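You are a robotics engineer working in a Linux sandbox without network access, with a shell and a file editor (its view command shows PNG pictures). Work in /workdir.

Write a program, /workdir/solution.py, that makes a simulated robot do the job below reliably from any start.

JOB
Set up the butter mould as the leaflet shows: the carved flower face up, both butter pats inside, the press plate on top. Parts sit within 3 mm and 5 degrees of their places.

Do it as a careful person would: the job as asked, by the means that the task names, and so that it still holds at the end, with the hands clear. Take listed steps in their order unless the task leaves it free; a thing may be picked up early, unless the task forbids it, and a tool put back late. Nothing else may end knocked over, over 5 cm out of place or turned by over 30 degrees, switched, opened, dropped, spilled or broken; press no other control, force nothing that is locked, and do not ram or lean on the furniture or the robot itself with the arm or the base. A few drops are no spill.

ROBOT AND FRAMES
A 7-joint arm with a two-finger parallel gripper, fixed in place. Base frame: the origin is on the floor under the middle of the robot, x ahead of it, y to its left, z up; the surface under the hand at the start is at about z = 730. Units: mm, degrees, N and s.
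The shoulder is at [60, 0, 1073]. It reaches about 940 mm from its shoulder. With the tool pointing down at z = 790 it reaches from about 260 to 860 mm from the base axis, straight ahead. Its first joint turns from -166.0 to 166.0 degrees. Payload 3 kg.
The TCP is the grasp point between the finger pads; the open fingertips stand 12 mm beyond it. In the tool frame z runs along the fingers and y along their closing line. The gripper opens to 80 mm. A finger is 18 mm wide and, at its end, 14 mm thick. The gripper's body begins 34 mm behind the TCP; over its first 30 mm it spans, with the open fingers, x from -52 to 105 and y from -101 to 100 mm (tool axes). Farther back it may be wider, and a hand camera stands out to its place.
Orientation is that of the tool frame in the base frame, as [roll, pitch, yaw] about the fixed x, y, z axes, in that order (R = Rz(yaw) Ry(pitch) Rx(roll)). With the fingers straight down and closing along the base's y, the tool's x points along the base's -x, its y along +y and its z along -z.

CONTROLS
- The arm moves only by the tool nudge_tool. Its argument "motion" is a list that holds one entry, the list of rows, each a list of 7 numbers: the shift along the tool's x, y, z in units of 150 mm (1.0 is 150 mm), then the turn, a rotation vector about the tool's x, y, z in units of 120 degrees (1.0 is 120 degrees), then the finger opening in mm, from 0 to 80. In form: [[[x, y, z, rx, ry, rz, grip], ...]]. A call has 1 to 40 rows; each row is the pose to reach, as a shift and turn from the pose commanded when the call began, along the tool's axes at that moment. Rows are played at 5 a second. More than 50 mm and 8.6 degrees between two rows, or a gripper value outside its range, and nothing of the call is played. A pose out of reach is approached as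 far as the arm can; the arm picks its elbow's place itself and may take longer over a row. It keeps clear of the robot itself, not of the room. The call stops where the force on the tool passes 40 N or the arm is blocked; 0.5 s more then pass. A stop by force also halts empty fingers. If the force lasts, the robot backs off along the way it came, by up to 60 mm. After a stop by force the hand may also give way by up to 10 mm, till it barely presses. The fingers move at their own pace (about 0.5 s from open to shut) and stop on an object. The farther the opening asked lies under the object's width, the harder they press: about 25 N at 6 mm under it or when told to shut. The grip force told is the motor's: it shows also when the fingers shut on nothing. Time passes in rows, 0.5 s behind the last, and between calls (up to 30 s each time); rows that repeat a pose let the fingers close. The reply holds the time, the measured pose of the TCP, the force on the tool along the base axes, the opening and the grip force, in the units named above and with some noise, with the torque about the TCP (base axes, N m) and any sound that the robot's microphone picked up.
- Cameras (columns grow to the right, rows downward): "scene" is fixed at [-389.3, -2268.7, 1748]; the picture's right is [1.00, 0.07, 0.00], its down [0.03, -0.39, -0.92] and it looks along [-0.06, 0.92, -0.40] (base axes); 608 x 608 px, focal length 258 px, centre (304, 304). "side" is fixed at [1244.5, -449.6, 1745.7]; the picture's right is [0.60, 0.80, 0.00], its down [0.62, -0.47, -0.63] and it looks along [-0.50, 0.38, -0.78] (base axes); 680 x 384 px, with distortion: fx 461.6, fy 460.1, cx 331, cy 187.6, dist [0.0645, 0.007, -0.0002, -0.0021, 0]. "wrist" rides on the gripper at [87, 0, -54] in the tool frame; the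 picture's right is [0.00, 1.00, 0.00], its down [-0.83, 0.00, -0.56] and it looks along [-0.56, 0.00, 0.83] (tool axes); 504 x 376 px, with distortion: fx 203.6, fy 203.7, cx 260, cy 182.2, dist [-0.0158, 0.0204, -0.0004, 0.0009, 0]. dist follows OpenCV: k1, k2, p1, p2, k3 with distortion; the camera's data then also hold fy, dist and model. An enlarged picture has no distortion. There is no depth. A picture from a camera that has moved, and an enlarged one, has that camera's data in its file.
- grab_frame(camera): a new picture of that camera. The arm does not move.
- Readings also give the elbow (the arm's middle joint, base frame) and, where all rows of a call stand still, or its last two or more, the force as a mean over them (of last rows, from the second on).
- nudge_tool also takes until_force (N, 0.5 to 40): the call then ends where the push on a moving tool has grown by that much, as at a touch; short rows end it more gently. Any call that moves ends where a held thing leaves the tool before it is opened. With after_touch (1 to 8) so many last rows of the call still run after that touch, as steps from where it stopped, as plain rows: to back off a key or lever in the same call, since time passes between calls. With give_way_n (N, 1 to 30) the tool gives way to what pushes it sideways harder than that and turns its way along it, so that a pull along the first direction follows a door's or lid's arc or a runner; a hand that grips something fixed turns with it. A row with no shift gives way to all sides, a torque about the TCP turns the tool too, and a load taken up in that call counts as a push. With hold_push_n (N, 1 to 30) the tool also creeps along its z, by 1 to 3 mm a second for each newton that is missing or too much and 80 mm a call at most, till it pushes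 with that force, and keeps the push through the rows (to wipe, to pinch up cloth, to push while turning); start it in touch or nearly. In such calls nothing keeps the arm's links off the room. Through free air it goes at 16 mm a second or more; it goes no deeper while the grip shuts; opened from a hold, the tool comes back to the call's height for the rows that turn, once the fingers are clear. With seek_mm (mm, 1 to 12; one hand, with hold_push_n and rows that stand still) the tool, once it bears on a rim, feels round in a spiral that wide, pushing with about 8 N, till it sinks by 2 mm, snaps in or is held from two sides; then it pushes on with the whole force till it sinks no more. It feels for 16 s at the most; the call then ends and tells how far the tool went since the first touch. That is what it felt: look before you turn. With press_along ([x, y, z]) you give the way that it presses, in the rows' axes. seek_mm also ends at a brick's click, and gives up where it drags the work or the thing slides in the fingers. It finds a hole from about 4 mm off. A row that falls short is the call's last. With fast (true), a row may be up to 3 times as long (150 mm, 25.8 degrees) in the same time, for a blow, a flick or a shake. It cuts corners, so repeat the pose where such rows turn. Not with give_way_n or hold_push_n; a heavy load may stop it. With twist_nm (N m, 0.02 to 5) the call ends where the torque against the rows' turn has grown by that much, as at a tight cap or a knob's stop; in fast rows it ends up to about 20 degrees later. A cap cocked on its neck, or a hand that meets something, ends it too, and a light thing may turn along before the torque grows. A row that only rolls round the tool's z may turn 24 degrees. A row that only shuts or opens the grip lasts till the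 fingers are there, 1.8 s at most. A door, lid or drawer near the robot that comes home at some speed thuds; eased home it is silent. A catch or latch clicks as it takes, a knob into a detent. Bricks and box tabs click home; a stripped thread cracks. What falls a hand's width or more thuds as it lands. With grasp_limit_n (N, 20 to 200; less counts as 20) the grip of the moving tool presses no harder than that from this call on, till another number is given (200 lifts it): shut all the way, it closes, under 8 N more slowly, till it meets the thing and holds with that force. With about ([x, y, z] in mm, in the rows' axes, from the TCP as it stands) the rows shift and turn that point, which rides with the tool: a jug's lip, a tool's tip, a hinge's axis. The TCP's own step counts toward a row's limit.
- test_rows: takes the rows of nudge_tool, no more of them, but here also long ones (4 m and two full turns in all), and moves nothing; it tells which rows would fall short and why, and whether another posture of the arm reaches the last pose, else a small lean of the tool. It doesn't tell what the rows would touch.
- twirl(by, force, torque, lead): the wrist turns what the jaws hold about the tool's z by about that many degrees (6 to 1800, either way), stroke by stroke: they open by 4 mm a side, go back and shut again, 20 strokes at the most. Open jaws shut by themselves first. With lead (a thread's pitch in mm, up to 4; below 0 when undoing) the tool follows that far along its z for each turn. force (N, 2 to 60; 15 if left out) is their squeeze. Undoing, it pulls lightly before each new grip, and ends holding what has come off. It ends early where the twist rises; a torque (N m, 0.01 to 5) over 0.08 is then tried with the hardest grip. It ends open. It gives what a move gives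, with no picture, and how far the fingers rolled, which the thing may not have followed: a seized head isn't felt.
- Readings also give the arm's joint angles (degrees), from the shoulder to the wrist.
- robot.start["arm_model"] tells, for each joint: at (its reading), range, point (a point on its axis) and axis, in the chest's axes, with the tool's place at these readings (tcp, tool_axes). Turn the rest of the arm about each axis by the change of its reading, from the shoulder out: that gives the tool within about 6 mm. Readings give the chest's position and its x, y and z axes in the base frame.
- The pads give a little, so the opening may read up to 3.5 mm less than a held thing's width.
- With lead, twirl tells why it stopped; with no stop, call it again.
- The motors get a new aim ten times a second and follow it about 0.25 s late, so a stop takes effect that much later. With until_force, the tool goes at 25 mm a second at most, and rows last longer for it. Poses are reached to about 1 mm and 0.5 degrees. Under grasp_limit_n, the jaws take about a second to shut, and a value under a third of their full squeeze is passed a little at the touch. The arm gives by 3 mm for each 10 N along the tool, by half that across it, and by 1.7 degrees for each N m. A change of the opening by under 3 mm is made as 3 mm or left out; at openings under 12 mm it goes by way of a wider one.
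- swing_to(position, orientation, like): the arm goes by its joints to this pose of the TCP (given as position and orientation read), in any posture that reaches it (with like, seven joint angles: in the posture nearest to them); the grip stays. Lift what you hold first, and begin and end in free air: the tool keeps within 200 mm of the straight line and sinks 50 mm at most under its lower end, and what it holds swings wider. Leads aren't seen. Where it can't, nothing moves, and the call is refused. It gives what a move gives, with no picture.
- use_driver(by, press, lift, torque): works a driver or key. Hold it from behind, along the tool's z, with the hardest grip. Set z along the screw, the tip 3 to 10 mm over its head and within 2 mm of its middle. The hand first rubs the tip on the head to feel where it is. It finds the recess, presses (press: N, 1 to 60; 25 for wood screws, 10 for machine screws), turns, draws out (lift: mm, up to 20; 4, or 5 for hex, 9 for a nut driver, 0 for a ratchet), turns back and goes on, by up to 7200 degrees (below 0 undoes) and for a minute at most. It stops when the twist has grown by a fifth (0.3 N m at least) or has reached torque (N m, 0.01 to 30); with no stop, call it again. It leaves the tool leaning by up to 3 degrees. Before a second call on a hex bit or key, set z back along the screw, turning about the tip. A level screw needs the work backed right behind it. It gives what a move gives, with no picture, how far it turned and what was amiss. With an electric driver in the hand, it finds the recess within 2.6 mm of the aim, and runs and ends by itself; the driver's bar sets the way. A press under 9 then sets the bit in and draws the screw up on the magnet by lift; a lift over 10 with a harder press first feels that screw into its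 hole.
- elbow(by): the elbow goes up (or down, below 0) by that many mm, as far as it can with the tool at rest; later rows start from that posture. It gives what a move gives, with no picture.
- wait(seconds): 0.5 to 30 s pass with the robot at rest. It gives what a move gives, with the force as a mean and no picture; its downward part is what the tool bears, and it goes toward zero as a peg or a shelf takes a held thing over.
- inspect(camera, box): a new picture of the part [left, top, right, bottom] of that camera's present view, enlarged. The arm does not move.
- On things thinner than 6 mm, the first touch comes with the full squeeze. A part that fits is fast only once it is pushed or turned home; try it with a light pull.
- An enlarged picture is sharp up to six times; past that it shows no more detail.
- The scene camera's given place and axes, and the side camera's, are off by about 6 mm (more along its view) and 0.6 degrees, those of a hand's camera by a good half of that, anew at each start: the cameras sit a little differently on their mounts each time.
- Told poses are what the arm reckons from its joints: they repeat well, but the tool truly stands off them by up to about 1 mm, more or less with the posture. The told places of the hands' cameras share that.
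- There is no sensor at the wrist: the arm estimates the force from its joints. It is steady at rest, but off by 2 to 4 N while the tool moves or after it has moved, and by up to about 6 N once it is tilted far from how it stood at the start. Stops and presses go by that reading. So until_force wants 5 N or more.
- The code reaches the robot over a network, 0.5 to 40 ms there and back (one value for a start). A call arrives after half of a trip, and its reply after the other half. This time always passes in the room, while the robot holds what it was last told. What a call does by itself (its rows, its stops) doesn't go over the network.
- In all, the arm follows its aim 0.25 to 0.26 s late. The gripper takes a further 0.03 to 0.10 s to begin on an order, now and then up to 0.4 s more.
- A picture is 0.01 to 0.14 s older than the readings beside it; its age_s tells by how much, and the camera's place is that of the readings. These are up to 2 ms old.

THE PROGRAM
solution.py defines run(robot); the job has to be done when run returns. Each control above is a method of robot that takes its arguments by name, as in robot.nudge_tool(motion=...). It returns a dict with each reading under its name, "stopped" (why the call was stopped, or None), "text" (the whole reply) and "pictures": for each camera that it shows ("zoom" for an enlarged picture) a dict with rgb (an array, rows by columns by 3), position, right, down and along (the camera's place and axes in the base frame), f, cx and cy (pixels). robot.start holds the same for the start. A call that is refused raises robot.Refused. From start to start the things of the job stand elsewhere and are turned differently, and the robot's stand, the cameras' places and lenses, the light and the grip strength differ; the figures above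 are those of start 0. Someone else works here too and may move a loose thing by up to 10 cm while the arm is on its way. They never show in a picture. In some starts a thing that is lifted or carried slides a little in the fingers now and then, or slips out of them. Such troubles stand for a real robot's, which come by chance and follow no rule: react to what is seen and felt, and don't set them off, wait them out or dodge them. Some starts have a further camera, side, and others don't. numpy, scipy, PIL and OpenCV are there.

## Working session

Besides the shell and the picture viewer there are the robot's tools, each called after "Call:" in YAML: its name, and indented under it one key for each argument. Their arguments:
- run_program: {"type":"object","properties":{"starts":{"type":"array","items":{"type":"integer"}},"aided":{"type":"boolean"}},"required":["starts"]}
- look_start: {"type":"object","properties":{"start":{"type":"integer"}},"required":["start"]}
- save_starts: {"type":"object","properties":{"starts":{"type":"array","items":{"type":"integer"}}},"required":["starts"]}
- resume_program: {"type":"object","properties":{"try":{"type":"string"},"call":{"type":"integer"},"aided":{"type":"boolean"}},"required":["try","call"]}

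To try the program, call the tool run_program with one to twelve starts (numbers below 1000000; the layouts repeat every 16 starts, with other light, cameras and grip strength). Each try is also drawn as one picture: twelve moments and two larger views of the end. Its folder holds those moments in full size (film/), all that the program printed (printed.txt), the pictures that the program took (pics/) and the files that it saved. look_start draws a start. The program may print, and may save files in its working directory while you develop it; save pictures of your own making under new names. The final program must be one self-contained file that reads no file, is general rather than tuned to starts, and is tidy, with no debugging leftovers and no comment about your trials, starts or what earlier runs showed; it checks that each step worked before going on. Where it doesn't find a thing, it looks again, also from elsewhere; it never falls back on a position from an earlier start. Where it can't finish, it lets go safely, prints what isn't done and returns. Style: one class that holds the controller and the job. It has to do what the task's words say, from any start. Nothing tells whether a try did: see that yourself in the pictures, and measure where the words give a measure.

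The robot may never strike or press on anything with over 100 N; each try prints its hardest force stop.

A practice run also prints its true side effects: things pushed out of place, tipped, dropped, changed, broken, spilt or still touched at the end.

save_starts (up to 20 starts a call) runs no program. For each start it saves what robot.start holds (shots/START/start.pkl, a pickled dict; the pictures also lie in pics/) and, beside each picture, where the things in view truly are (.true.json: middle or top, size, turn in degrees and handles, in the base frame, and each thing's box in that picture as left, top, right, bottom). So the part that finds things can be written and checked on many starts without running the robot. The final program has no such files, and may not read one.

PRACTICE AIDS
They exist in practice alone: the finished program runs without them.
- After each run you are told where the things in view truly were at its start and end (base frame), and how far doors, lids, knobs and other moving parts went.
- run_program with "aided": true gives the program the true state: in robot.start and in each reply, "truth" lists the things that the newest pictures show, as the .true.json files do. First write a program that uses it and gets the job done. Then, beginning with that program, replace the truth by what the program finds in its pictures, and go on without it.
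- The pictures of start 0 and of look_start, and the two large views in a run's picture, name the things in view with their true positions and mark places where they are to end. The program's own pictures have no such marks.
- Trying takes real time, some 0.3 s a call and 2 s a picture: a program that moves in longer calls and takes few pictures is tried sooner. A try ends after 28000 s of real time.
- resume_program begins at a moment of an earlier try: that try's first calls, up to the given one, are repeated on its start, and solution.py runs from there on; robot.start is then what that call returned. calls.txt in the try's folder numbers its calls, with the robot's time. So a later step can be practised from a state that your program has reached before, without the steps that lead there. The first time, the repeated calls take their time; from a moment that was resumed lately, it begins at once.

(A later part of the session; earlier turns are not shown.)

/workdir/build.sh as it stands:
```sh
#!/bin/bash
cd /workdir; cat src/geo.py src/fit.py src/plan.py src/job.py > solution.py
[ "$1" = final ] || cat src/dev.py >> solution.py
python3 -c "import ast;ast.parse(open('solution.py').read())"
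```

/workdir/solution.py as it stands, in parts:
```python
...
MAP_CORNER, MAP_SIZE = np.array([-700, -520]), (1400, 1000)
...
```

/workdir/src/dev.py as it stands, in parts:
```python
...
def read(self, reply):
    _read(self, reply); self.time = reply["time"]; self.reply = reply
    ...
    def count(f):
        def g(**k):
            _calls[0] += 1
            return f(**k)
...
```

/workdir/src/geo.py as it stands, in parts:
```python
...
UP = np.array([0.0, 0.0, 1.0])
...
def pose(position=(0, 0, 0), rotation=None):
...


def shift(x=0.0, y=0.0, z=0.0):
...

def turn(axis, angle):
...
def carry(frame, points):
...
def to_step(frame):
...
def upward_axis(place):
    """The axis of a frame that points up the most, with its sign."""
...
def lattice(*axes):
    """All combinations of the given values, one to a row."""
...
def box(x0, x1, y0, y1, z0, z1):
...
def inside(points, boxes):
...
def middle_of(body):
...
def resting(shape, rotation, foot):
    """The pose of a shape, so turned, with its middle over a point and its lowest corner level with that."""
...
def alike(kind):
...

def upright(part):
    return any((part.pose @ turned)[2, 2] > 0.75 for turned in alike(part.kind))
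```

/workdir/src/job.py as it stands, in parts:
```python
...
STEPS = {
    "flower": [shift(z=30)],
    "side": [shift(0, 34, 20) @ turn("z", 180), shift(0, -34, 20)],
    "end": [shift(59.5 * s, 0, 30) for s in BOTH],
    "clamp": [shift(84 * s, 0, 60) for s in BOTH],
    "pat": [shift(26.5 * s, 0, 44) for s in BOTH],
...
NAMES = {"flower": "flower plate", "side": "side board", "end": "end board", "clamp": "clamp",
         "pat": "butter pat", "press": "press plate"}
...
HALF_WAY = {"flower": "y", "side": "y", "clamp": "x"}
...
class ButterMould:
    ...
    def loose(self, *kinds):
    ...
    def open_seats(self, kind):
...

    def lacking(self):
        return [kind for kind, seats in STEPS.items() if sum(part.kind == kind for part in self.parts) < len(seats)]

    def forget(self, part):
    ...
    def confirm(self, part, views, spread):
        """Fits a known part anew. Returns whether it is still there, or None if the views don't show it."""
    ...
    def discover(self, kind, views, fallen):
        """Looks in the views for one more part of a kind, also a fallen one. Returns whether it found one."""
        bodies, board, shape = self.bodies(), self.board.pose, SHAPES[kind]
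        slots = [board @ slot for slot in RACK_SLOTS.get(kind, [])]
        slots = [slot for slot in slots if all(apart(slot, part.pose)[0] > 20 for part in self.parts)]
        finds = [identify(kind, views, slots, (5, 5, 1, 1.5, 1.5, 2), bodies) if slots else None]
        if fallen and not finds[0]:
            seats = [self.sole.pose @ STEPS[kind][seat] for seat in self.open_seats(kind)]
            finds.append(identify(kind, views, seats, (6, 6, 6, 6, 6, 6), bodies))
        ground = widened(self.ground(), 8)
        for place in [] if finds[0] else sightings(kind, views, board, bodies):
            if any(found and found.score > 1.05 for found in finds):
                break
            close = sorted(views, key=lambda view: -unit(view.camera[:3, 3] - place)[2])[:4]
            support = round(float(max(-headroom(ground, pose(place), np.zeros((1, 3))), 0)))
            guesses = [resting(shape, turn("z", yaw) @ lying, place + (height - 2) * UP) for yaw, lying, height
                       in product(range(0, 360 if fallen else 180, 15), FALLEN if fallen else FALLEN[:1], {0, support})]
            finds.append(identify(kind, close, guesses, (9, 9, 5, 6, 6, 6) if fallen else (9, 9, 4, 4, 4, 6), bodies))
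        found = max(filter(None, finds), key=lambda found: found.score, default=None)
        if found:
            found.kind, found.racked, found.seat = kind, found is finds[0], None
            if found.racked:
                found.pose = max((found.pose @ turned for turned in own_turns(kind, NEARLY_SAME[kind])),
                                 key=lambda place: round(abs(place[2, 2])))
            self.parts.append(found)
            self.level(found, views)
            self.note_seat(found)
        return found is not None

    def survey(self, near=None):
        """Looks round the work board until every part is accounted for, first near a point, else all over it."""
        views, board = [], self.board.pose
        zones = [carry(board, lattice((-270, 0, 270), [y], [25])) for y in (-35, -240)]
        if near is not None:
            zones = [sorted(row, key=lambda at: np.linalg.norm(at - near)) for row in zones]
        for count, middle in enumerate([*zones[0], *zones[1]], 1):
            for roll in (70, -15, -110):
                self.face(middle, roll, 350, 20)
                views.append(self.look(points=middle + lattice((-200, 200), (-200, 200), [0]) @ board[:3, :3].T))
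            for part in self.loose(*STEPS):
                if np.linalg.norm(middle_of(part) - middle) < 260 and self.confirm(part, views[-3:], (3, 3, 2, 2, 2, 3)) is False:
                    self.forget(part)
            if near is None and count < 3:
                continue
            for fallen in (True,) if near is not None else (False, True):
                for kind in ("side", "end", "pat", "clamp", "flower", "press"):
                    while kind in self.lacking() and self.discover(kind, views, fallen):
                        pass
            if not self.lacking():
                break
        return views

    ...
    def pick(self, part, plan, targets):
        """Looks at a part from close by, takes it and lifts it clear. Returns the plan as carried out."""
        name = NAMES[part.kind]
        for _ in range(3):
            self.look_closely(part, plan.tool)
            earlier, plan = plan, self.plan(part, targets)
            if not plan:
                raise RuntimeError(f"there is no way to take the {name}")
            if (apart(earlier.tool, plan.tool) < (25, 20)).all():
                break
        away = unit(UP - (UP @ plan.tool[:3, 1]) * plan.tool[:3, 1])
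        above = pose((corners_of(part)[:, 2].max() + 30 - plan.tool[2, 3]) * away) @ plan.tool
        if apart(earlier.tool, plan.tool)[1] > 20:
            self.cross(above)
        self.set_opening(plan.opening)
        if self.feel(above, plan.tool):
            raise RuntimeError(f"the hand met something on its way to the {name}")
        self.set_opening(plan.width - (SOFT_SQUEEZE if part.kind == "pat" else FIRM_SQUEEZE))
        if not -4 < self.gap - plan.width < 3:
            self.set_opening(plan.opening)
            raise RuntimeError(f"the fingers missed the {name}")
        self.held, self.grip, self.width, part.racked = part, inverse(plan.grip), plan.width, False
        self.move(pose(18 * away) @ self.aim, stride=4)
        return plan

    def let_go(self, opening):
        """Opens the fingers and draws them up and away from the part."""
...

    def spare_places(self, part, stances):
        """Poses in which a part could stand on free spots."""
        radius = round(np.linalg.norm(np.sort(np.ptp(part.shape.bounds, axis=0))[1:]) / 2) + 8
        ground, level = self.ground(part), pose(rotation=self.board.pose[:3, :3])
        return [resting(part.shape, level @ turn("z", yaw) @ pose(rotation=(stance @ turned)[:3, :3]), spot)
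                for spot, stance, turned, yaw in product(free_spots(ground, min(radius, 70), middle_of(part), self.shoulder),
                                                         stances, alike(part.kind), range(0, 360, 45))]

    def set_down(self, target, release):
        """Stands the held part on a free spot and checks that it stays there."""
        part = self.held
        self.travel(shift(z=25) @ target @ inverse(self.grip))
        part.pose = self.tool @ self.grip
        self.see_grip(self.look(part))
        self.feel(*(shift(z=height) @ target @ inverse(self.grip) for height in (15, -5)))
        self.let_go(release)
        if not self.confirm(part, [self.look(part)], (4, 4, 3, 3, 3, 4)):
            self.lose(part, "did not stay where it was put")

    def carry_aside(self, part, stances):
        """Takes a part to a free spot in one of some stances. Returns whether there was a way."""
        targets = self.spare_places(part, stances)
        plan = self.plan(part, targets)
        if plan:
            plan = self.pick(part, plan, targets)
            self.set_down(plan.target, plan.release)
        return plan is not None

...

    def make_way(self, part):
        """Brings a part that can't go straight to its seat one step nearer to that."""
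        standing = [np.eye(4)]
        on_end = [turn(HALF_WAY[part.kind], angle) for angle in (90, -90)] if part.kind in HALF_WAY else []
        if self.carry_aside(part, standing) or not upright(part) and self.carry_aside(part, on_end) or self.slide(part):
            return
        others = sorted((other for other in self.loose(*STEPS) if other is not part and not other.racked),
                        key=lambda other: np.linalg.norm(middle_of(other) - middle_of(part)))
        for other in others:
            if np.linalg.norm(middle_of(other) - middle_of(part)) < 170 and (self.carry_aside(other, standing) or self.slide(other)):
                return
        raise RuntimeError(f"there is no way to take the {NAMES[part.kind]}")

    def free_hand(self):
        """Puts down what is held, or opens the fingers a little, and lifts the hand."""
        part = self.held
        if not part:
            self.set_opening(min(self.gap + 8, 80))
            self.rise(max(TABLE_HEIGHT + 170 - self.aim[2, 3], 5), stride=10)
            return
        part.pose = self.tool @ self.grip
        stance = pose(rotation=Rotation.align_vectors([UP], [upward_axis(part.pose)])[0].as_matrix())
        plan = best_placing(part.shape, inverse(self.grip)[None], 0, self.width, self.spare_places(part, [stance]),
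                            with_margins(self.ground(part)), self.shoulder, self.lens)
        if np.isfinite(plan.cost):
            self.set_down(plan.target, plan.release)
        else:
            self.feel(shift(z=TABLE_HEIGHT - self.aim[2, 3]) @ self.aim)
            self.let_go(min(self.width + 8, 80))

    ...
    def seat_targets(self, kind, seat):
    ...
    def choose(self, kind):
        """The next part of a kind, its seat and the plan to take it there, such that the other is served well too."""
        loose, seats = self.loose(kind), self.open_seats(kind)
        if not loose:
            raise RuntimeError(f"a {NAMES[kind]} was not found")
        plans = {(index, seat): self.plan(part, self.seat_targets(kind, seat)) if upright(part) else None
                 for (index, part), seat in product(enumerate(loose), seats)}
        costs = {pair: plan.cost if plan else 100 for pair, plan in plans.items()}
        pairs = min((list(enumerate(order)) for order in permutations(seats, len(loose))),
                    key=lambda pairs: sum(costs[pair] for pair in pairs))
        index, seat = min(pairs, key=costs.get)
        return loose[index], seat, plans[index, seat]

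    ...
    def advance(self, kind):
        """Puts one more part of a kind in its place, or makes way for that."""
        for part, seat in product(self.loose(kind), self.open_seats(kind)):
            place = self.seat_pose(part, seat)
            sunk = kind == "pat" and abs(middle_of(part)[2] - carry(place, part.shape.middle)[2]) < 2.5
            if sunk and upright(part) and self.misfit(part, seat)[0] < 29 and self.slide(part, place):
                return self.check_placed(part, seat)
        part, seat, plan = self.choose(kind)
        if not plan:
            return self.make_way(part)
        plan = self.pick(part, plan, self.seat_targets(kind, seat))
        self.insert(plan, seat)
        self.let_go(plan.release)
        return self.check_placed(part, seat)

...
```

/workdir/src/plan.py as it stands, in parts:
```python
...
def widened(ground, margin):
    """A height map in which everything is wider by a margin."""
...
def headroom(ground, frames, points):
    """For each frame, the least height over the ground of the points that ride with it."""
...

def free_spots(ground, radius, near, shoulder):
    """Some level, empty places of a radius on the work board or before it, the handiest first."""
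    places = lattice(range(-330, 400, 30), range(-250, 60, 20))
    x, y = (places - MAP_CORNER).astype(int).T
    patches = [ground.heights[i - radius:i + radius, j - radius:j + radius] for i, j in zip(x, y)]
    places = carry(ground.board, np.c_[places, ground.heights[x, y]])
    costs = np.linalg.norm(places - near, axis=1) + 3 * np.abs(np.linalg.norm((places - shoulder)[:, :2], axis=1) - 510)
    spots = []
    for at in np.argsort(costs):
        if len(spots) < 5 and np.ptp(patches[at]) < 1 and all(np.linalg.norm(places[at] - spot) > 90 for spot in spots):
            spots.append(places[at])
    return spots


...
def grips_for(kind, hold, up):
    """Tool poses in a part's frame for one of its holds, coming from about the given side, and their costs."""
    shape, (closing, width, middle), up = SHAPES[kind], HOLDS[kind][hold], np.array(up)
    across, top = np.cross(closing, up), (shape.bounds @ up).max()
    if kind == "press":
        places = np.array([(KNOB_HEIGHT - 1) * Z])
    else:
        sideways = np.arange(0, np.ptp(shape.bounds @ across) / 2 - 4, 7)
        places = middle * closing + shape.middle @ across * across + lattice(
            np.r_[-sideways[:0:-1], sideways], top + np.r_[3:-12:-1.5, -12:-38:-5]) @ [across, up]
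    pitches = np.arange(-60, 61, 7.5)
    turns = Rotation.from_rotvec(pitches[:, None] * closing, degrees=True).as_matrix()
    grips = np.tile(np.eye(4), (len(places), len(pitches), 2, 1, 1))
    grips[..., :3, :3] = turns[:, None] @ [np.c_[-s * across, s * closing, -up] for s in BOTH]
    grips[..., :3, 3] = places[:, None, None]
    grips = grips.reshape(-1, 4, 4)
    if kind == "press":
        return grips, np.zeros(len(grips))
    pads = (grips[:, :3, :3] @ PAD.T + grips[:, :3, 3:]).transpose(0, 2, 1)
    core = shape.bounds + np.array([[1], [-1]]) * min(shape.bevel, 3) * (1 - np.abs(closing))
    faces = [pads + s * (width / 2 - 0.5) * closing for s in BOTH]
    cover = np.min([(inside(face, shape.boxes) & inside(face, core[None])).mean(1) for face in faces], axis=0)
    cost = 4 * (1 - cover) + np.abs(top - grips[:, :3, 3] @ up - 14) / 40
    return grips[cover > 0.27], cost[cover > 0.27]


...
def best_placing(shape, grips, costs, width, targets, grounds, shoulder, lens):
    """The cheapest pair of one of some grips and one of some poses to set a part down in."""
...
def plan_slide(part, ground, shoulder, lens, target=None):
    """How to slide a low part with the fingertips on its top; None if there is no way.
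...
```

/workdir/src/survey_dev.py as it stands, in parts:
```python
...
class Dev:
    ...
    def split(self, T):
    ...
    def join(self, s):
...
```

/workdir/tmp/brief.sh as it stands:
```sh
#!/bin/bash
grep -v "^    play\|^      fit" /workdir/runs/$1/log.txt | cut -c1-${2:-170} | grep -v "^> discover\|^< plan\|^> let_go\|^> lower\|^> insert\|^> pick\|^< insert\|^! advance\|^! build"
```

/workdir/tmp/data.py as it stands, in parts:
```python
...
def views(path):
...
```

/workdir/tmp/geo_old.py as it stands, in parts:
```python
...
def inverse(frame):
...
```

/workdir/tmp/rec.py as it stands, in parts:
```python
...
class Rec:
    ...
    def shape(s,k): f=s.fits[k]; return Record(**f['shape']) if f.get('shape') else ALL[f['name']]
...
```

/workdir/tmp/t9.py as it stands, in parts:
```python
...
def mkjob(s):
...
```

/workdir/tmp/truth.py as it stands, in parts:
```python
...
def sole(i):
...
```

View /workdir/start0/pics/000_side.png

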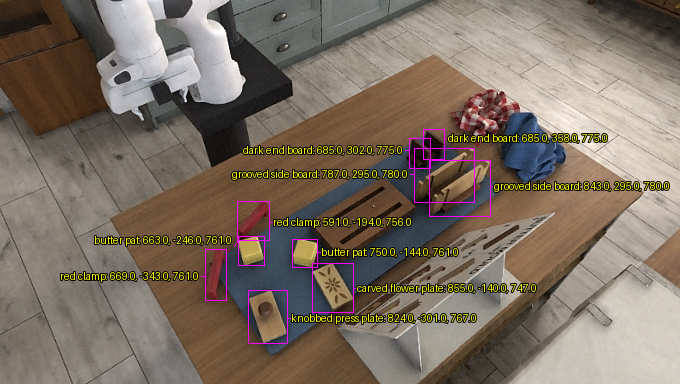

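```bash
cd /workdir && python3 - <<'EOF'
import re
def sub(path, old, new, count=1):
    s=open(path).read()
    assert s.count(old)>=1, (path, old)
    assert count!=1 or s.count(old)==1, (path, old, s.count(old))
    open(path,'w').write(s.replace(old,new))
open('tmp/ed.py','w').write('''def sub(path, old, new):
    path='/workdir/src/'+path+'.py'; s=open(path).read()
    assert s.count(old)==1, (path, old, s.count(old))
    open(path,'w').write(s.replace(old,new))
def between(path, start, end, new):
    path='/workdir/src/'+path+'.py'; s=open(path).read()
    assert s.count(start)==1, (path, start, s.count(start))
    i=s.index(start); j=s.index(end,i+len(start)) if end else len(s)
    open(path,'w').write(s[:i]+new+s[j:])
''')
EOF
python3 - <<'EOF'
exec(open('/workdir/tmp/ed.py').read())
sub('plan','top + np.r_[3:-12:-1.5, -12:-38:-5]','top + np.r_[6:-12:-1.5, -12:-38:-5]')
sub('plan','''    cost = 4 * (1 - cover) + np.abs(top - grips[:, :3, 3] @ up - 14) / 40
    return grips[cover > 0.27], cost[cover > 0.27]
''','''    cost = 4 * (1 - cover) + np.abs(top - grips[:, :3, 3] @ up - 22) / 40
    enough = cover > (0.27 if up[2] > 0 else 0.15)
    return grips[enough], cost[enough]
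''')
between('plan','def free_spots(','# ----','''def free_spots(ground, near, shoulder):
    """Some level, empty places on the work board or before it, the handiest first."""
    places = lattice(range(-330, 400, 30), range(-290, 60, 20))
    x, y = (places - MAP_CORNER).astype(int).T
    patches = [ground.heights[i - 45:i + 45, j - 45:j + 45] for i, j in zip(x, y)]
    places = carry(ground.board, np.c_[places, ground.heights[x, y]])
    crowding = widened(ground, 90).heights[x, y] + widened(ground, 160).heights[x, y]
    reach = np.linalg.norm((places - shoulder)[:, :2], axis=1)
    spots = []
    for at in np.argsort(np.linalg.norm(places - near, axis=1) + 3 * np.abs(reach - 500) + 2 * crowding):
        if len(spots) < 5 and np.ptp(patches[at]) < 1 and all(np.linalg.norm(places[at] - spot) > 90 for spot in spots):
            spots.append(places[at])
    return spots


''')
sub('geo','''def upright(part):
    return any((part.pose @ turned)[2, 2] > 0.75 for turned in alike(part.kind))
''','''def upright(part):
    return any((part.pose @ turned)[2, 2] > 0.75 for turned in alike(part.kind))


def stance_of(part):
    """The turn that lays a part level with the same side up as now."""
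    return pose(rotation=Rotation.align_vectors([UP], [upward_axis(part.pose)])[0].as_matrix())
''')
between('job','    def spare_places(','    def set_down(','''    def spare_places(self, part, stances):
        """Poses in which a part could stand on free spots."""
        ground, level = self.ground(part), pose(rotation=self.board.pose[:3, :3])
        spots = free_spots(ground, middle_of(part), self.shoulder)
        places = np.array([resting(part.shape, level @ turn("z", yaw) @ pose(rotation=(stance @ turned)[:3, :3]), spot)
                           for spot, stance, turned, yaw in product(spots, stances, alike(part.kind), range(0, 360, 45))])
        return places[headroom(widened(ground, 15), places, part.shape.skin) > -1]

''')
sub('job','''        """Looks at a part from close by, takes it and lifts it clear. Returns the plan as carried out."""''',
'''        """Looks at a part from close by, takes it and lifts it. Returns the plan as carried out, if one is left."""''')
sub('job','''            if not plan:
                raise RuntimeError(f"there is no way to take the {name}")
''','''            if not plan:
                return None
''')
sub('job','''        plan = self.plan(part, targets)
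        if plan:
            plan = self.pick(part, plan, targets)
            self.set_down(plan.target, plan.release)
''','''        plan = self.plan(part, targets)
        plan = plan and self.pick(part, plan, targets)
        if plan:
            self.set_down(plan.target, plan.release)
''')
sub('job','''        self.let_go(release)
        if not self.confirm''','''        self.let_go(release)
        part.aside = True
        if not self.confirm''')
sub('job','found.kind, found.racked, found.seat = kind, found is finds[0], None','found.kind, found.racked, found.seat, found.aside = kind, found is finds[0], None, False')
between('job','    def make_way(','    def free_hand(','''    def make_way(self, part):
        """Brings a part that can't go straight to its seat one step nearer to that."""
        choices = [] if part.aside and upright(part) else [[np.eye(4)]]
        if part.kind in HALF_WAY and not upright(part):
            on_end = [turn(HALF_WAY[part.kind], angle) for angle in (90, -90)]
            if not upward_axis(on_end[0]) @ upward_axis(part.pose):
                choices.append(on_end)
        if not part.aside and not upright(part):
            choices.append([stance_of(part)])
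        if any(self.carry_aside(part, stances) for stances in choices) or not part.aside and self.slide(part):
            return
        others = [other for other in self.loose(*STEPS) if other is not part and not other.racked and not other.aside]
        for other in sorted(others, key=lambda other: np.linalg.norm(middle_of(other) - middle_of(part)))[:2]:
            if self.carry_aside(other, [stance_of(other)]) or self.slide(other):
                return
        raise RuntimeError(f"there is no way to take the {NAMES[part.kind]}")

''')
sub('job','''        stance = pose(rotation=Rotation.align_vectors([UP], [upward_axis(part.pose)])[0].as_matrix())
        plan = best_placing(part.shape, inverse(self.grip)[None], 0, self.width, self.spare_places(part, [stance]),
''','''        plan = best_placing(part.shape, inverse(self.grip)[None], 0, self.width, self.spare_places(part, [stance_of(part)]),
''')
sub('job','''        part, seat, plan = self.choose(kind)
        if not plan:
            return self.make_way(part)
        plan = self.pick(part, plan, self.seat_targets(kind, seat))
''','''        for part in self.loose(*STEPS):
            if part.kind != kind and self.on_mould(part):
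                return self.make_way(part)
        part, seat, plan = self.choose(kind)
        plan = plan and self.pick(part, plan, self.seat_targets(kind, seat))
        if not plan:
            return self.make_way(part)
''')
sub('job','''        index, seat = min(pairs, key=costs.get)
''','''        index, seat = min(pairs, key=lambda pair: (not self.on_mould(loose[pair[0]]), costs[pair]))
''')
sub('job','''    def lacking(self):
''','''    def on_mould(self, part):
        points = carry(inverse(self.sole.pose) @ part.pose, part.shape.skin)
        return inside(points, box(-105, 105, -58, 58, 20, 300)[None]).any()

    def lacking(self):
''')
between('job','            for part in self.loose(*STEPS):\n                if np.linalg.norm(middle_of(part) - middle) < 260','            if near is None and count < 3','''            for part in self.loose(*STEPS):
                if np.linalg.norm(middle_of(part) - middle) < 260:
                    there = self.confirm(part, views[-3:], (3, 3, 2, 2, 2, 3))
                    if there:
                        self.level(part, views[-3:])
                    elif there is False:
                        self.forget(part)
''')
EOF
sed -i 's/racked=k in(.side.,.end.),seat=None/racked=k in("side","end"),seat=None,aside=False/' tmp/t9.py
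cat > tmp/t22.py <<'EOF'
# random dropped poses: can the planner bring the part back?
exec(open('/workdir/tmp/t9.py').read().split("if __name__")[0])
LIE={'side':[('x',90),('x',-90)],'end':[('y',90)],'clamp':[('y',90),('y',-90),('x',180)],'pat':[('x',90),('y',90)],'flower':[('x',180),('x',0)],'press':[('x',113),('x',0)]}
def scene(s,kind,rng):
    J=mkjob(s); M=J.sole.pose
    for k in STEPS:
        if k==kind: break
        for seat,p in enumerate(J.loose(k)): p.pose=M@STEPS[k][seat]; p.seat=seat; p.racked=False
    ps=J.loose(kind); rng.shuffle(ps)
    if len(ps)>1 and rng.random()<.5:
        seat=int(rng.integers(2)); ps[1].pose=M@STEPS[kind][seat]; ps[1].seat=seat; ps[1].racked=False
    part=ps[0]; g=J.ground(part); a=middle_of(part); b=M[:3,3]
    for _ in range(3000):
        c=a+(b-a)*rng.random()+rng.normal(0,35,3); c[2]=740
        T=resting(part.shape,turn('z',rng.uniform(0,360))@turn(*LIE[kind][rng.integers(len(LIE[kind]))]),c)
        h=float(headroom(widened(g,1),T,part.shape.skin)); T=shift(z=-h)@T
        if abs(headroom(g,pose(c-h*UP),np.zeros((1,3))))<.6 and h>-1: break
    else: return None,None
    part.pose=T; part.racked=False
    return J,part
def trial(J,part,kind):
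    steps=[]; M=J.sole.pose
    def pick(p,plan,targets): J.held=p; p.racked=False; J.last=plan; return plan
    def set_down(t,r):
        p,J.held=J.held,None; pl=J.last
        steps.append('%s up%s c%.0f t%.0f/%.0f'%('' if p is part else p.kind,upward_axis(t).astype(int),pl.cost,np.degrees(np.arccos(-pl.tool[2,2])),np.degrees(np.arccos(-(t@pl.grip)[2,2])))); p.pose=t; p.aside=True
    def slide(p,target=None):
        sl=plan_slide(p,J.ground(p),sh,lens)
        if sl: p.pose=sl.moves[-1]@p.pose; steps.append('slide '+p.kind+' %.0f'%np.linalg.norm(to_step(sl.moves[-1])[3:]))
        return sl is not None
    J.pick,J.set_down,J.slide=pick,set_down,slide
    for _ in range(7):
        if upright(part) and any(J.plan(part,J.seat_targets(kind,s)) for s in J.open_seats(kind)): return True,steps
        try: J.make_way(part)
        except RuntimeError as e: return False,steps
    return False,steps
if __name__=='__main__':
    kind=sys.argv[1]
    for n in range(int(sys.argv[2]),int(sys.argv[3])):
        rng=np.random.default_rng(n); J,part=scene(n%16,kind,rng)
        if not J: continue
        at=to_step(inverse(J.sole.pose)@pose(middle_of(part)))[:2]; t=time.time(); up=upward_axis(part.pose).astype(int)
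        ok,steps=trial(J,part,kind)
        print(kind,n,'OK  ' if ok else 'FAIL',at.round(),up,'|'.join(steps),'%.0fs'%(time.time()-t),flush=True)
EOF
export OMP_NUM_THREADS=1; (timeout 500 python3 tmp/t22.py end 0 16 > tmp/o1.txt 2>&1 & timeout 500 python3 tmp/t22.py side 0 16 > tmp/o2.txt 2>&1; wait); cat tmp/o1.txt tmp/o2.txt
```

```text
end 0 FAIL [-160.  -84.] [-1  0  0]  up[-1  0  0] c3 t0/0|clamp up[0 0 1] c0 t0/0|pat up[0 0 1] c0 t0/0|pat up[0 0 1] c0 t0/0|clamp up[0 0 1] c0 t0/0|press up[0 0 1] c1 t15/15 31s
end 1 OK   [-170.  -28.] [-1  0  0]  up[-1  0  0] c6 t23/23| up[0 0 1] c9 t52/38 12s
end 2 OK   [-196.  -65.] [-1  0  0]  up[-1  0  0] c4 t0/0| up[ 0  0 -1] c9 t53/38 10s
end 3 OK   [-166.  -37.] [-1  0  0]  up[-1  0  0] c5 t0/0| up[ 0  0 -1] c9 t53/37 11s
end 4 OK   [-197.  -87.] [-1  0  0]  up[-1  0  0] c4 t0/0| up[0 0 1] c9 t52/38 8s
end 5 OK   [-162.  -40.] [-1  0  0]  up[-1  0  0] c5 t0/0| up[0 0 1] c9 t52/38 10s
end 6 OK   [-197.  -38.] [-1  0  0]  up[-1  0  0] c8 t23/23| up[0 0 1] c9 t53/38 11s
end 7 OK   [-174.  -49.] [-1  0  0]  up[-1  0  0] c5 t7/8| up[ 0  0 -1] c9 t53/37 12s
end 8 OK   [-130. -110.] [-1  0  0]  up[0 0 1] c9 t52/38 5s
end 9 OK   [-192.  -83.] [-1  0  0]  up[-1  0  0] c4 t0/0| up[0 0 1] c9 t52/38 10s
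end 10 OK   [-177.  -22.] [-1  0  0]  up[-1  0  0] c5 t0/0| up[ 0  0 -1] c9 t53/38 12s
end 11 OK   [-164.  -84.] [-1  0  0]  up[-1  0  0] c4 t0/0| up[ 0  0 -1] c9 t53/37 10s
end 12 OK   [-185.  -31.] [-1  0  0]  up[-1  0  0] c6 t0/0| up[0 0 1] c9 t52/38 13s
end 13 OK   [-168.  -85.] [-1  0  0]  up[-1  0  0] c4 t0/0| up[ 0  0 -1] c9 t53/38 10s
end 14 OK   [-158. -100.] [-1  0  0]  up[-1  0  0] c4 t0/0| up[ 0  0 -1] c9 t53/38 10s
end 15 OK   [-177.  -89.] [-1  0  0]  up[-1  0  0] c4 t0/0| up[ 0  0 -1] c9 t52/37 10s
side 0 FAIL [-50. 122.] [0 1 0] pat up[0 0 1] c0 t0/0|press up[0 0 1] c1 t15/15|pat up[0 0 1] c1 t0/0|clamp up[0 0 1] c0 t0/0|clamp up[0 0 1] c0 t0/0 26s
side 3 FAIL [-16. 125.] [ 0 -1  0] pat up[0 0 1] c0 t0/0|slide side 30|slide side 0|slide side 0|slide side 0|slide side 0|slide side 0 42s
side 4 FAIL [-47. 124.] [ 0 -1  0] pat up[0 0 1] c0 t0/0|pat up[0 0 1] c0 t0/0|clamp up[0 0 1] c0 t0/0|press up[0 0 1] c2 t23/23|clamp up[0 0 1] c0 t0/0 24s
side 10 FAIL [-83. 129.] [ 0 -1  0] pat up[0 0 1] c0 t0/0|pat up[0 0 1] c0 t0/0|clamp up[0 0 1] c0 t0/0|press up[0 0 1] c0 t0/0|clamp up[0 0 1] c0 t0/0 51s
side 12 FAIL [-41. 116.] [ 0 -1  0] pat up[0 0 1] c0 t0/0|pat up[0 0 1] c0 t0/0|clamp up[0 0 1] c0 t0/0|press up[0 0 1] c0 t0/0|clamp up[0 0 1] c0 t0/0 52s
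side 13 FAIL [-68. 118.] [0 1 0] pat up[0 0 1] c0 t0/0|clamp up[0 0 1] c0 t0/0|pat up[0 0 1] c0 t0/0|press up[0 0 1] c1 t8/8|clamp up[0 0 1] c0 t0/0 52s
```

```bash
cd /workdir && ./build.sh && python3 -c "import mujoco" ; python3 -c "import pybullet"; ls runs | tail -5
```

```text
016_start7
017_start10
017_start4
017_start6
017_start7
Traceback (most recent call last):
  File "<string>", line 1, in <module>
    import pybullet
ModuleNotFoundError: No module named 'pybullet'
```

Call:
run_program:
  starts: [18,26,5,12]

```text
start 18: the program ran to its end; ended at 780 s after 431 calls; force stops 0; side effects: none; picture: runs/018_start18/film.png
truly, at the start (base frame, mm): carved flower plate middle [747.0, -197.0, 747.0], turned -19.0 degrees; grooved side board middle [687.0, 295.0, 780.0], turned -90.0 degrees; dark end board middle [585.0, 358.0, 775.0], turned -90.0 degrees; red clamp middle [600.0, -260.0, 766.0], turned -90.0 degrees; butter pat middle [527.0, -194.0, 761.0], turned 51.0 degrees; grooved side board middle [743.0, 295.0, 780.0], turned -90.0 degrees; dark end board middle [585.0, 302.0, 775.0], turned -90.0 degrees; red clamp middle [549.0, -352.0, 761.0], turned -10.0 degrees; butter pat middle [617.0, -164.0, 761.0], turned 17.0 degrees; knobbed press plate middle [730.0, -290.0, 767.0], turned 0.0 degrees; breakfast tray middle [485.0, -250.0, 580.0], turned -90.0 degrees; butter mould sole middle [650.0, 40.0, 758.0], turned -90.0 degrees
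truly, at the end (base frame, mm): carved flower plate middle [650.0, 40.0, 777.0], turned 90.0 degrees; grooved side board middle [616.0, 41.0, 798.0], turned -90.0 degrees; dark end board middle [650.0, -18.0, 803.0], turned -90.0 degrees; red clamp middle [650.0, 124.0, 826.0], turned -90.0 degrees; butter pat middle [650.0, 15.0, 805.0], turned 87.0 degrees; grooved side board middle [685.0, 41.0, 798.0], turned 90.0 degrees; dark end board middle [650.0, 100.0, 803.0], turned -90.0 degrees; red clamp middle [651.0, -43.0, 826.0], turned 90.0 degrees; butter pat middle [652.0, 66.0, 805.0], turned -90.0 degrees; knobbed press plate middle [651.0, 41.0, 853.0], turned 91.0 degrees; butter mould sole middle [650.0, 40.0, 758.0], turned -90.0 degrees; blue work board middle [660.0, 40.0, 743.0], turned -90.0 degrees; butter mould leaflet middle [931.0, 11.0, 863.0], turned -92.0 degrees
Setback: the butter pat does not sit in its place.
Setback: the butter pat does not sit in its place.
Setback: the press plate is no longer where it was.
The butter mould is set up.
views 119 cpu 87

start 26: the program ran to its end; ended at 701 s after 375 calls; force stops 0; side effects: none; picture: runs/018_start26/film.png
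truly, at the start (base frame, mm): carved flower plate middle [787.0, -18.0, 747.0], turned 88.0 degrees; grooved side board middle [687.0, 345.0, 780.0], turned -90.0 degrees; dark end board middle [585.0, 408.0, 775.0], turned -90.0 degrees; red clamp middle [597.0, -184.0, 766.0], turned 94.0 degrees; butter pat middle [524.0, -58.0, 761.0], turned 82.0 degrees; grooved side board middle [743.0, 345.0, 780.0], turned -90.0 degrees; dark end board middle [585.0, 352.0, 775.0], turned -90.0 degrees; red clamp middle [613.0, -300.0, 761.0], turned -171.0 degrees; butter pat middle [722.0, -161.0, 761.0], turned -1.0 degrees; knobbed press plate middle [732.0, -282.0, 767.0], turned 169.0 degrees; butter mould sole middle [650.0, 90.0, 758.0], turned -90.0 degrees
truly, at the end (base frame, mm): grooved side board middle [685.0, 91.0, 798.0], turned 90.0 degrees; dark end board middle [651.0, 32.0, 803.0], turned -90.0 degrees; red clamp middle [650.0, 174.0, 826.0], turned 90.0 degrees; butter pat middle [651.0, 117.0, 805.0], turned 90.0 degrees; grooved side board middle [616.0, 91.0, 798.0], turned -90.0 degrees; dark end board middle [650.0, 151.0, 803.0], turned -90.0 degrees; red clamp middle [650.0, 8.0, 826.0], turned -89.0 degrees; butter pat middle [651.0, 65.0, 805.0], turned 90.0 degrees; knobbed press plate middle [651.0, 92.0, 853.0], turned -90.0 degrees; butter mould sole middle [650.0, 90.0, 758.0], turned -90.0 degrees; blue work board middle [660.0, 90.0, 743.0], turned -90.0 degrees; butter mould leaflet middle [933.0, 91.0, 863.0], turned -90.0 degrees
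The butter mould is set up.
views 107 cpu 74

start 5: the program ran to its end; ended at 788 s after 436 calls; force stops 0; side effects: none; picture: runs/018_start5/film.png
truly, at the start (base frame, mm): carved flower plate middle [768.0, -222.0, 747.0], turned 93.0 degrees; grooved side board middle [687.0, 245.0, 780.0], turned -90.0 degrees; dark end board middle [585.0, 308.0, 775.0], turned -90.0 degrees; red clamp middle [567.0, -263.0, 766.0], turned -150.0 degrees; butter pat middle [470.0, -206.0, 751.0], turned -161.0 degrees; grooved side board middle [743.0, 245.0, 780.0], turned -90.0 degrees; dark end board middle [585.0, 252.0, 775.0], turned -90.0 degrees; red clamp middle [648.0, -298.0, 766.0], turned -32.0 degrees; butter pat middle [646.0, -188.0, 761.0], turned -4.0 degrees; knobbed press plate middle [787.0, -364.0, 767.0], turned 15.0 degrees; butter mould sole middle [650.0, -10.0, 758.0], turned -90.0 degrees
truly, at the end (base frame, mm): carved flower plate middle [650.0, -10.0, 777.0], turned -90.0 degrees; grooved side board middle [685.0, -9.0, 798.0], turned 90.0 degrees; dark end board middle [650.0, -68.0, 803.0], turned -90.0 degrees; red clamp middle [650.0, 74.0, 826.0], turned -90.0 degrees; butter pat middle [651.0, -36.0, 805.0], turned -92.0 degrees; grooved side board middle [616.0, -9.0, 798.0], turned -90.0 degrees; dark end board middle [650.0, 50.0, 803.0], turned -90.0 degrees; red clamp middle [650.0, -92.0, 826.0], turned -90.0 degrees; butter pat middle [650.0, 17.0, 805.0], turned -90.0 degrees; knobbed press plate middle [651.0, -8.0, 853.0], turned 90.0 degrees; butter mould sole middle [650.0, -10.0, 758.0], turned -90.0 degrees; blue work board middle [660.0, -10.0, 743.0], turned -90.0 degrees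; butter mould leaflet middle [930.0, -43.0, 863.0], turned -92.0 degrees
Setback: the butter pat does not sit in its place.
Setback: the butter pat does not sit in its place.
Setback: the butter pat does not sit in its place.
The butter mould is set up.
views 120 cpu 82

start 12: the program ran to its end; ended at 802 s after 456 calls; force stops 0; side effects: none; picture: runs/018_start12/film.png
truly, at the start (base frame, mm): carved flower plate middle [735.0, -109.0, 747.0], turned -104.0 degrees; grooved side board middle [687.0, 345.0, 780.0], turned -90.0 degrees; dark end board middle [585.0, 408.0, 775.0], turned -90.0 degrees; red clamp middle [477.0, -129.0, 756.0], turned 148.0 degrees; butter pat middle [570.0, -130.0, 761.0], turned -90.0 degrees; grooved side board middle [743.0, 345.0, 780.0], turned -90.0 degrees; dark end board middle [585.0, 352.0, 775.0], turned -90.0 degrees; red clamp middle [552.0, -290.0, 756.0], turned -106.0 degrees; butter pat middle [655.0, -130.0, 761.0], turned -90.0 degrees; knobbed press plate middle [789.0, -282.0, 767.0], turned -115.0 degrees; butter mould sole middle [650.0, 90.0, 758.0], turned -90.0 degrees; blue work board middle [660.0, 90.0, 743.0], turned -90.0 degrees
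truly, at the end (base frame, mm): carved flower plate middle [650.0, 90.0, 777.0], turned -90.0 degrees; grooved side board middle [685.0, 90.0, 798.0], turned 90.0 degrees; dark end board middle [650.0, 31.0, 803.0], turned -90.0 degrees; red clamp middle [651.0, 174.0, 826.0], turned 90.0 degrees; butter pat middle [650.0, 64.0, 805.0], turned -91.0 degrees; grooved side board middle [616.0, 91.0, 798.0], turned -90.0 degrees; dark end board middle [650.0, 150.0, 803.0], turned -90.0 degrees; red clamp middle [650.0, 7.0, 826.0], turned -90.0 degrees; butter pat middle [651.0, 117.0, 805.0], turned -90.0 degrees; knobbed press plate middle [652.0, 90.0, 853.0], turned -90.0 degrees; butter mould sole middle [650.0, 90.0, 758.0], turned -90.0 degrees; blue work board middle [660.0, 90.0, 743.0], turned -90.0 degrees; butter mould leaflet middle [938.0, 61.0, 863.0], turned -89.0 degrees
Setback: the butter pat does not sit in its place.
Setback: the butter pat does not sit in its place.
Setback: the butter pat does not sit in its place.
The butter mould is set up.
views 123 cpu 81
```

```bash
cd /workdir && python3 -c "import mujoco; print(mujoco.__version__)"; for r in 018_start12 018_start5; do tmp/brief.sh $r | sed -n '/advance pat/,$p' | grep -v "^   " | head -75; done
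```

```text
3.10.0
> advance pat t=487 call=254 cpu=51
< pick gap=47.3 at [ 570.25 -130.46  740.18    0.     -0.01   89.78]
< see_work seat [26.41  0.11 44.    0.   -0.   -0.05] grip [  0.27  -0.16  40.07  -0.42  -0.56 -90.04]
< see_work seat [26.28  0.29 44.    0.   -0.   -0.01] grip [  0.37  -0.16  39.8   -0.48  -0.68 -90.01]
< see_work seat [26.25  0.21 44.   -0.    0.    0.02] grip [  0.36   0.11  39.9   -0.6   -0.87 -89.97]
< see_work seat [26.34  0.1  44.   -0.    0.    0.  ] grip [  0.69   0.03  39.7   -0.38  -0.72 -89.97]
< lower True [  25.93    0.56   69.6    -0.11   -0.08 -179.95]
> check_placed pat 0 t=520 call=273 cpu=56
< misfit pat [2.92 0.61]
! check_placed: RuntimeError('the butter pat does not sit in its place')
> build  t=524 call=277 cpu=57
> check_mould t=524 call=277 cpu=57
< misfit side [1.38 1.37]
< misfit side [1.03 0.82]
< misfit end [1.2  2.19]
< misfit end [1.07 0.77]
< misfit clamp [1.03 0.14]
< misfit clamp [0.3  0.97]
> survey  t=538 call=286 cpu=59
< survey 
> advance pat t=556 call=296 cpu=61
< misfit pat [3.34 0.3 ]
> slide pat  t=556 call=296 cpu=61
< slide True [26.32  4.35 43.42  0.49 -1.45 -6.59]
> check_placed pat 0 t=589 call=310 cpu=62
< misfit pat [2.28 7.08]
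! check_placed: RuntimeError('the butter pat does not sit in its place')
> build  t=594 call=315 cpu=63
> check_mould t=594 call=315 cpu=63
< misfit side [2.24 1.81]
< misfit side [0.91 0.47]
< misfit end [1.95 1.13]
< misfit end [1.21 0.75]
< misfit clamp [1.2 0.2]
< misfit clamp [0.37 0.97]
> survey  t=609 call=326 cpu=64
< survey 
> advance pat t=628 call=338 cpu=66
< misfit pat [2.38 7.07]
> slide pat  t=628 call=338 cpu=66
< slide True [24.91 -0.52 43.39 -0.25  0.79 -0.59]
> check_placed pat 0 t=644 call=349 cpu=67
< misfit pat [0.41 0.66]
> advance pat t=648 call=354 cpu=67
< pick gap=47.1 at [ 655.36 -130.47  740.08    0.     -0.01   89.75]
< see_work seat [-26.43   0.41  44.     0.     0.     0.11] grip [  0.39  -0.13  40.26  -0.52  -0.6  -89.99]
< see_work seat [-26.31   0.55  44.     0.     0.     0.06] grip [  0.31  -0.35  40.18  -0.65  -0.73 -90.05]
< see_work seat [-26.37   0.47  44.    -0.     0.     0.03] grip [  0.46  -0.22  39.65  -0.49  -0.7  -90.15]
< see_work seat [-26.56   0.29  44.    -0.    -0.    -0.03] grip [  0.29  -0.56  39.83  -0.46  -0.76 -90.19]
< lower True [ -26.86    0.23   69.65   -0.23   -0.12 -179.87]
> check_placed pat 1 t=681 call=375 cpu=70
< misfit pat [2.81 0.84]
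! check_placed: RuntimeError('the butter pat does not sit in its place')
> build  t=685 call=379 cpu=71
> check_mould t=685 call=379 cpu=71
< misfit side [2.05 2.11]
< misfit side [0.96 0.21]
< misfit end [1.69 0.65]
< misfit end [1.03 0.91]
< misfit pat [0.28 0.63]
< misfit clamp [1.03 0.9 ]
< misfit clamp [0.12 0.8 ]
> survey  t=701 call=390 cpu=73
< survey 
> advance pat t=721 call=403 cpu=74
< misfit pat [2.64 0.28]
> slide pat  t=721 call=403 cpu=74
< slide True [-27.66   0.2   43.81   2.05  -0.95 179.53]
> check_placed pat 1 t=736 call=414 cpu=75
< misfit pat [0.64 0.55]
> advance press t=740 call=419 cpu=76
< pick gap=32.0 at [ 789.29 -282.29  740.17   -0.11   -0.08   65.03]
< see_work seat [ 0.21 -0.08 86.   -0.   -0.   -0.02] grip [  0.23  -1.74  41.19   0.6   -0.36 -89.68]
< see_work seat [ 0.08 -0.14 86.    0.    0.    0.06] grip [  0.16  -1.64  40.9    0.38  -0.43 -89.8 ]
< see_work seat [-0.08  0.35 86.   -0.   -0.   -0.01] grip [  0.14  -1.84  41.03   0.1   -0.64 -89.88]
> advance pat t=476 call=244 cpu=51
< pick gap=47.5 at [ 471.32 -205.4   728.58   -0.     -0.     18.74]
< see_work seat [26.2   0.07 44.   -0.    0.    0.14] grip [ -0.1    0.52  40.81  -0.44  -0.41 -90.02]
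< see_work seat [26.11  0.18 44.   -0.    0.    0.12] grip [ -0.18   0.93  40.6   -0.53  -0.48 -90.02]
< see_work seat [26.13  0.14 44.   -0.    0.    0.12] grip [ -0.27   0.67  40.09  -0.47  -0.37 -90.04]
< see_work seat [26.34  0.08 44.   -0.    0.    0.1 ] grip [ -0.07   0.47  40.22  -0.3   -0.24 -90.1 ]
< lower True [ 26.42   0.22  69.75   0.09   0.28 179.98]
> check_placed pat 0 t=512 call=263 cpu=57
< misfit pat [2.95 0.84]
! check_placed: RuntimeError('the butter pat does not sit in its place')
> build  t=516 call=267 cpu=57
> check_mould t=516 call=267 cpu=57
< misfit side [0.48 0.11]
< misfit side [0.84 0.27]
< misfit end [1.83 0.7 ]
< misfit end [1.43 0.58]
< misfit clamp [1.33 0.37]
< misfit clamp [0.27 0.41]
> survey  t=530 call=276 cpu=60
< survey 
> advance pat t=548 call=286 cpu=61
< misfit pat [3.8  0.42]
> slide pat  t=548 call=286 cpu=61
< slide True [ 25.2    0.22  44.27   0.39   0.95 171.26]
> check_placed pat 0 t=581 call=300 cpu=62
< misfit pat [9.12 8.97]
! check_placed: RuntimeError('the butter pat does not sit in its place')
> build  t=587 call=305 cpu=63
> check_mould t=587 call=305 cpu=63
< misfit side [0.62 0.43]
< misfit side [0.99 0.31]
< misfit end [2.48 0.57]
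< misfit end [1.2  1.04]
< misfit clamp [1.28 0.49]
< misfit clamp [0.26 0.27]
> survey  t=601 call=315 cpu=65
< survey 
> advance pat t=619 call=325 cpu=66
< misfit pat [1.89 9.16]
> slide pat  t=619 call=325 cpu=66
< slide True [ 25.65   0.6   43.7   -0.98  -1.23 177.84]
> check_placed pat 0 t=634 call=336 cpu=67
< misfit pat [0.3  1.66]
> advance pat t=637 call=340 cpu=68
< pick gap=47.5 at [ 646.99 -187.57  738.62   -0.01   -0.01  175.98]
< see_work seat [-26.05   0.47  44.    -0.     0.     0.08] grip [ -0.38   0.61  40.49  -0.38  -0.42 -90.  ]
< see_work seat [-26.07   0.56  44.    -0.     0.     0.03] grip [ -0.2    0.44  40.49  -0.56  -0.77 -90.16]
< see_work seat [-25.99   0.52  44.    -0.     0.     0.04] grip [ -0.3    0.34  40.48  -0.66  -0.96 -90.14]
< see_work seat [-26.01   0.39  44.    -0.     0.     0.03] grip [ -0.25   0.25  40.39  -0.56  -0.98 -90.11]
< lower True [ -26.54    0.73   69.64   -0.46    0.37 -179.93]
> check_placed pat 1 t=670 call=361 cpu=71
< misfit pat [3.79 0.98]
! check_placed: RuntimeError('the butter pat does not sit in its place')
> build  t=674 call=365 cpu=72
> check_mould t=674 call=365 cpu=72
< misfit side [1.35 1.24]
< misfit side [0.7  0.19]
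< misfit end [1.26 0.84]
< misfit end [1.25 1.04]
< misfit pat [0.41 2.09]
< misfit clamp [1.34 0.34]
< misfit clamp [0.23 0.53]
> survey  t=689 call=375 cpu=74
< survey 
> advance pat t=707 call=385 cpu=75
< misfit pat [3.92 0.23]
> slide pat  t=707 call=385 cpu=75
< slide True [-25.99  -0.13  44.33   0.47  -2.04 179.31]
> check_placed pat 1 t=721 call=395 cpu=76
< misfit pat [0.39 0.19]
> advance press t=724 call=399 cpu=77
< pick gap=32.0 at [ 788.34 -362.44  738.63   -0.07   -0.03   15.17]
< see_work seat [ 0.28  0.3  86.   -0.   -0.   -0.04] grip [  1.33  -0.47  41.19  -4.16 -15.08 -29.54]
< see_work seat [ 0.51  0.37 86.   -0.   -0.   -0.12] grip [  1.4   -0.46  41.27  -4.31 -15.01 -29.63]
< see_work seat [-0.18  0.41 86.    0.    0.    0.21] grip [  1.82  -0.55  41.37  -4.18 -15.09 -29.6 ]
```

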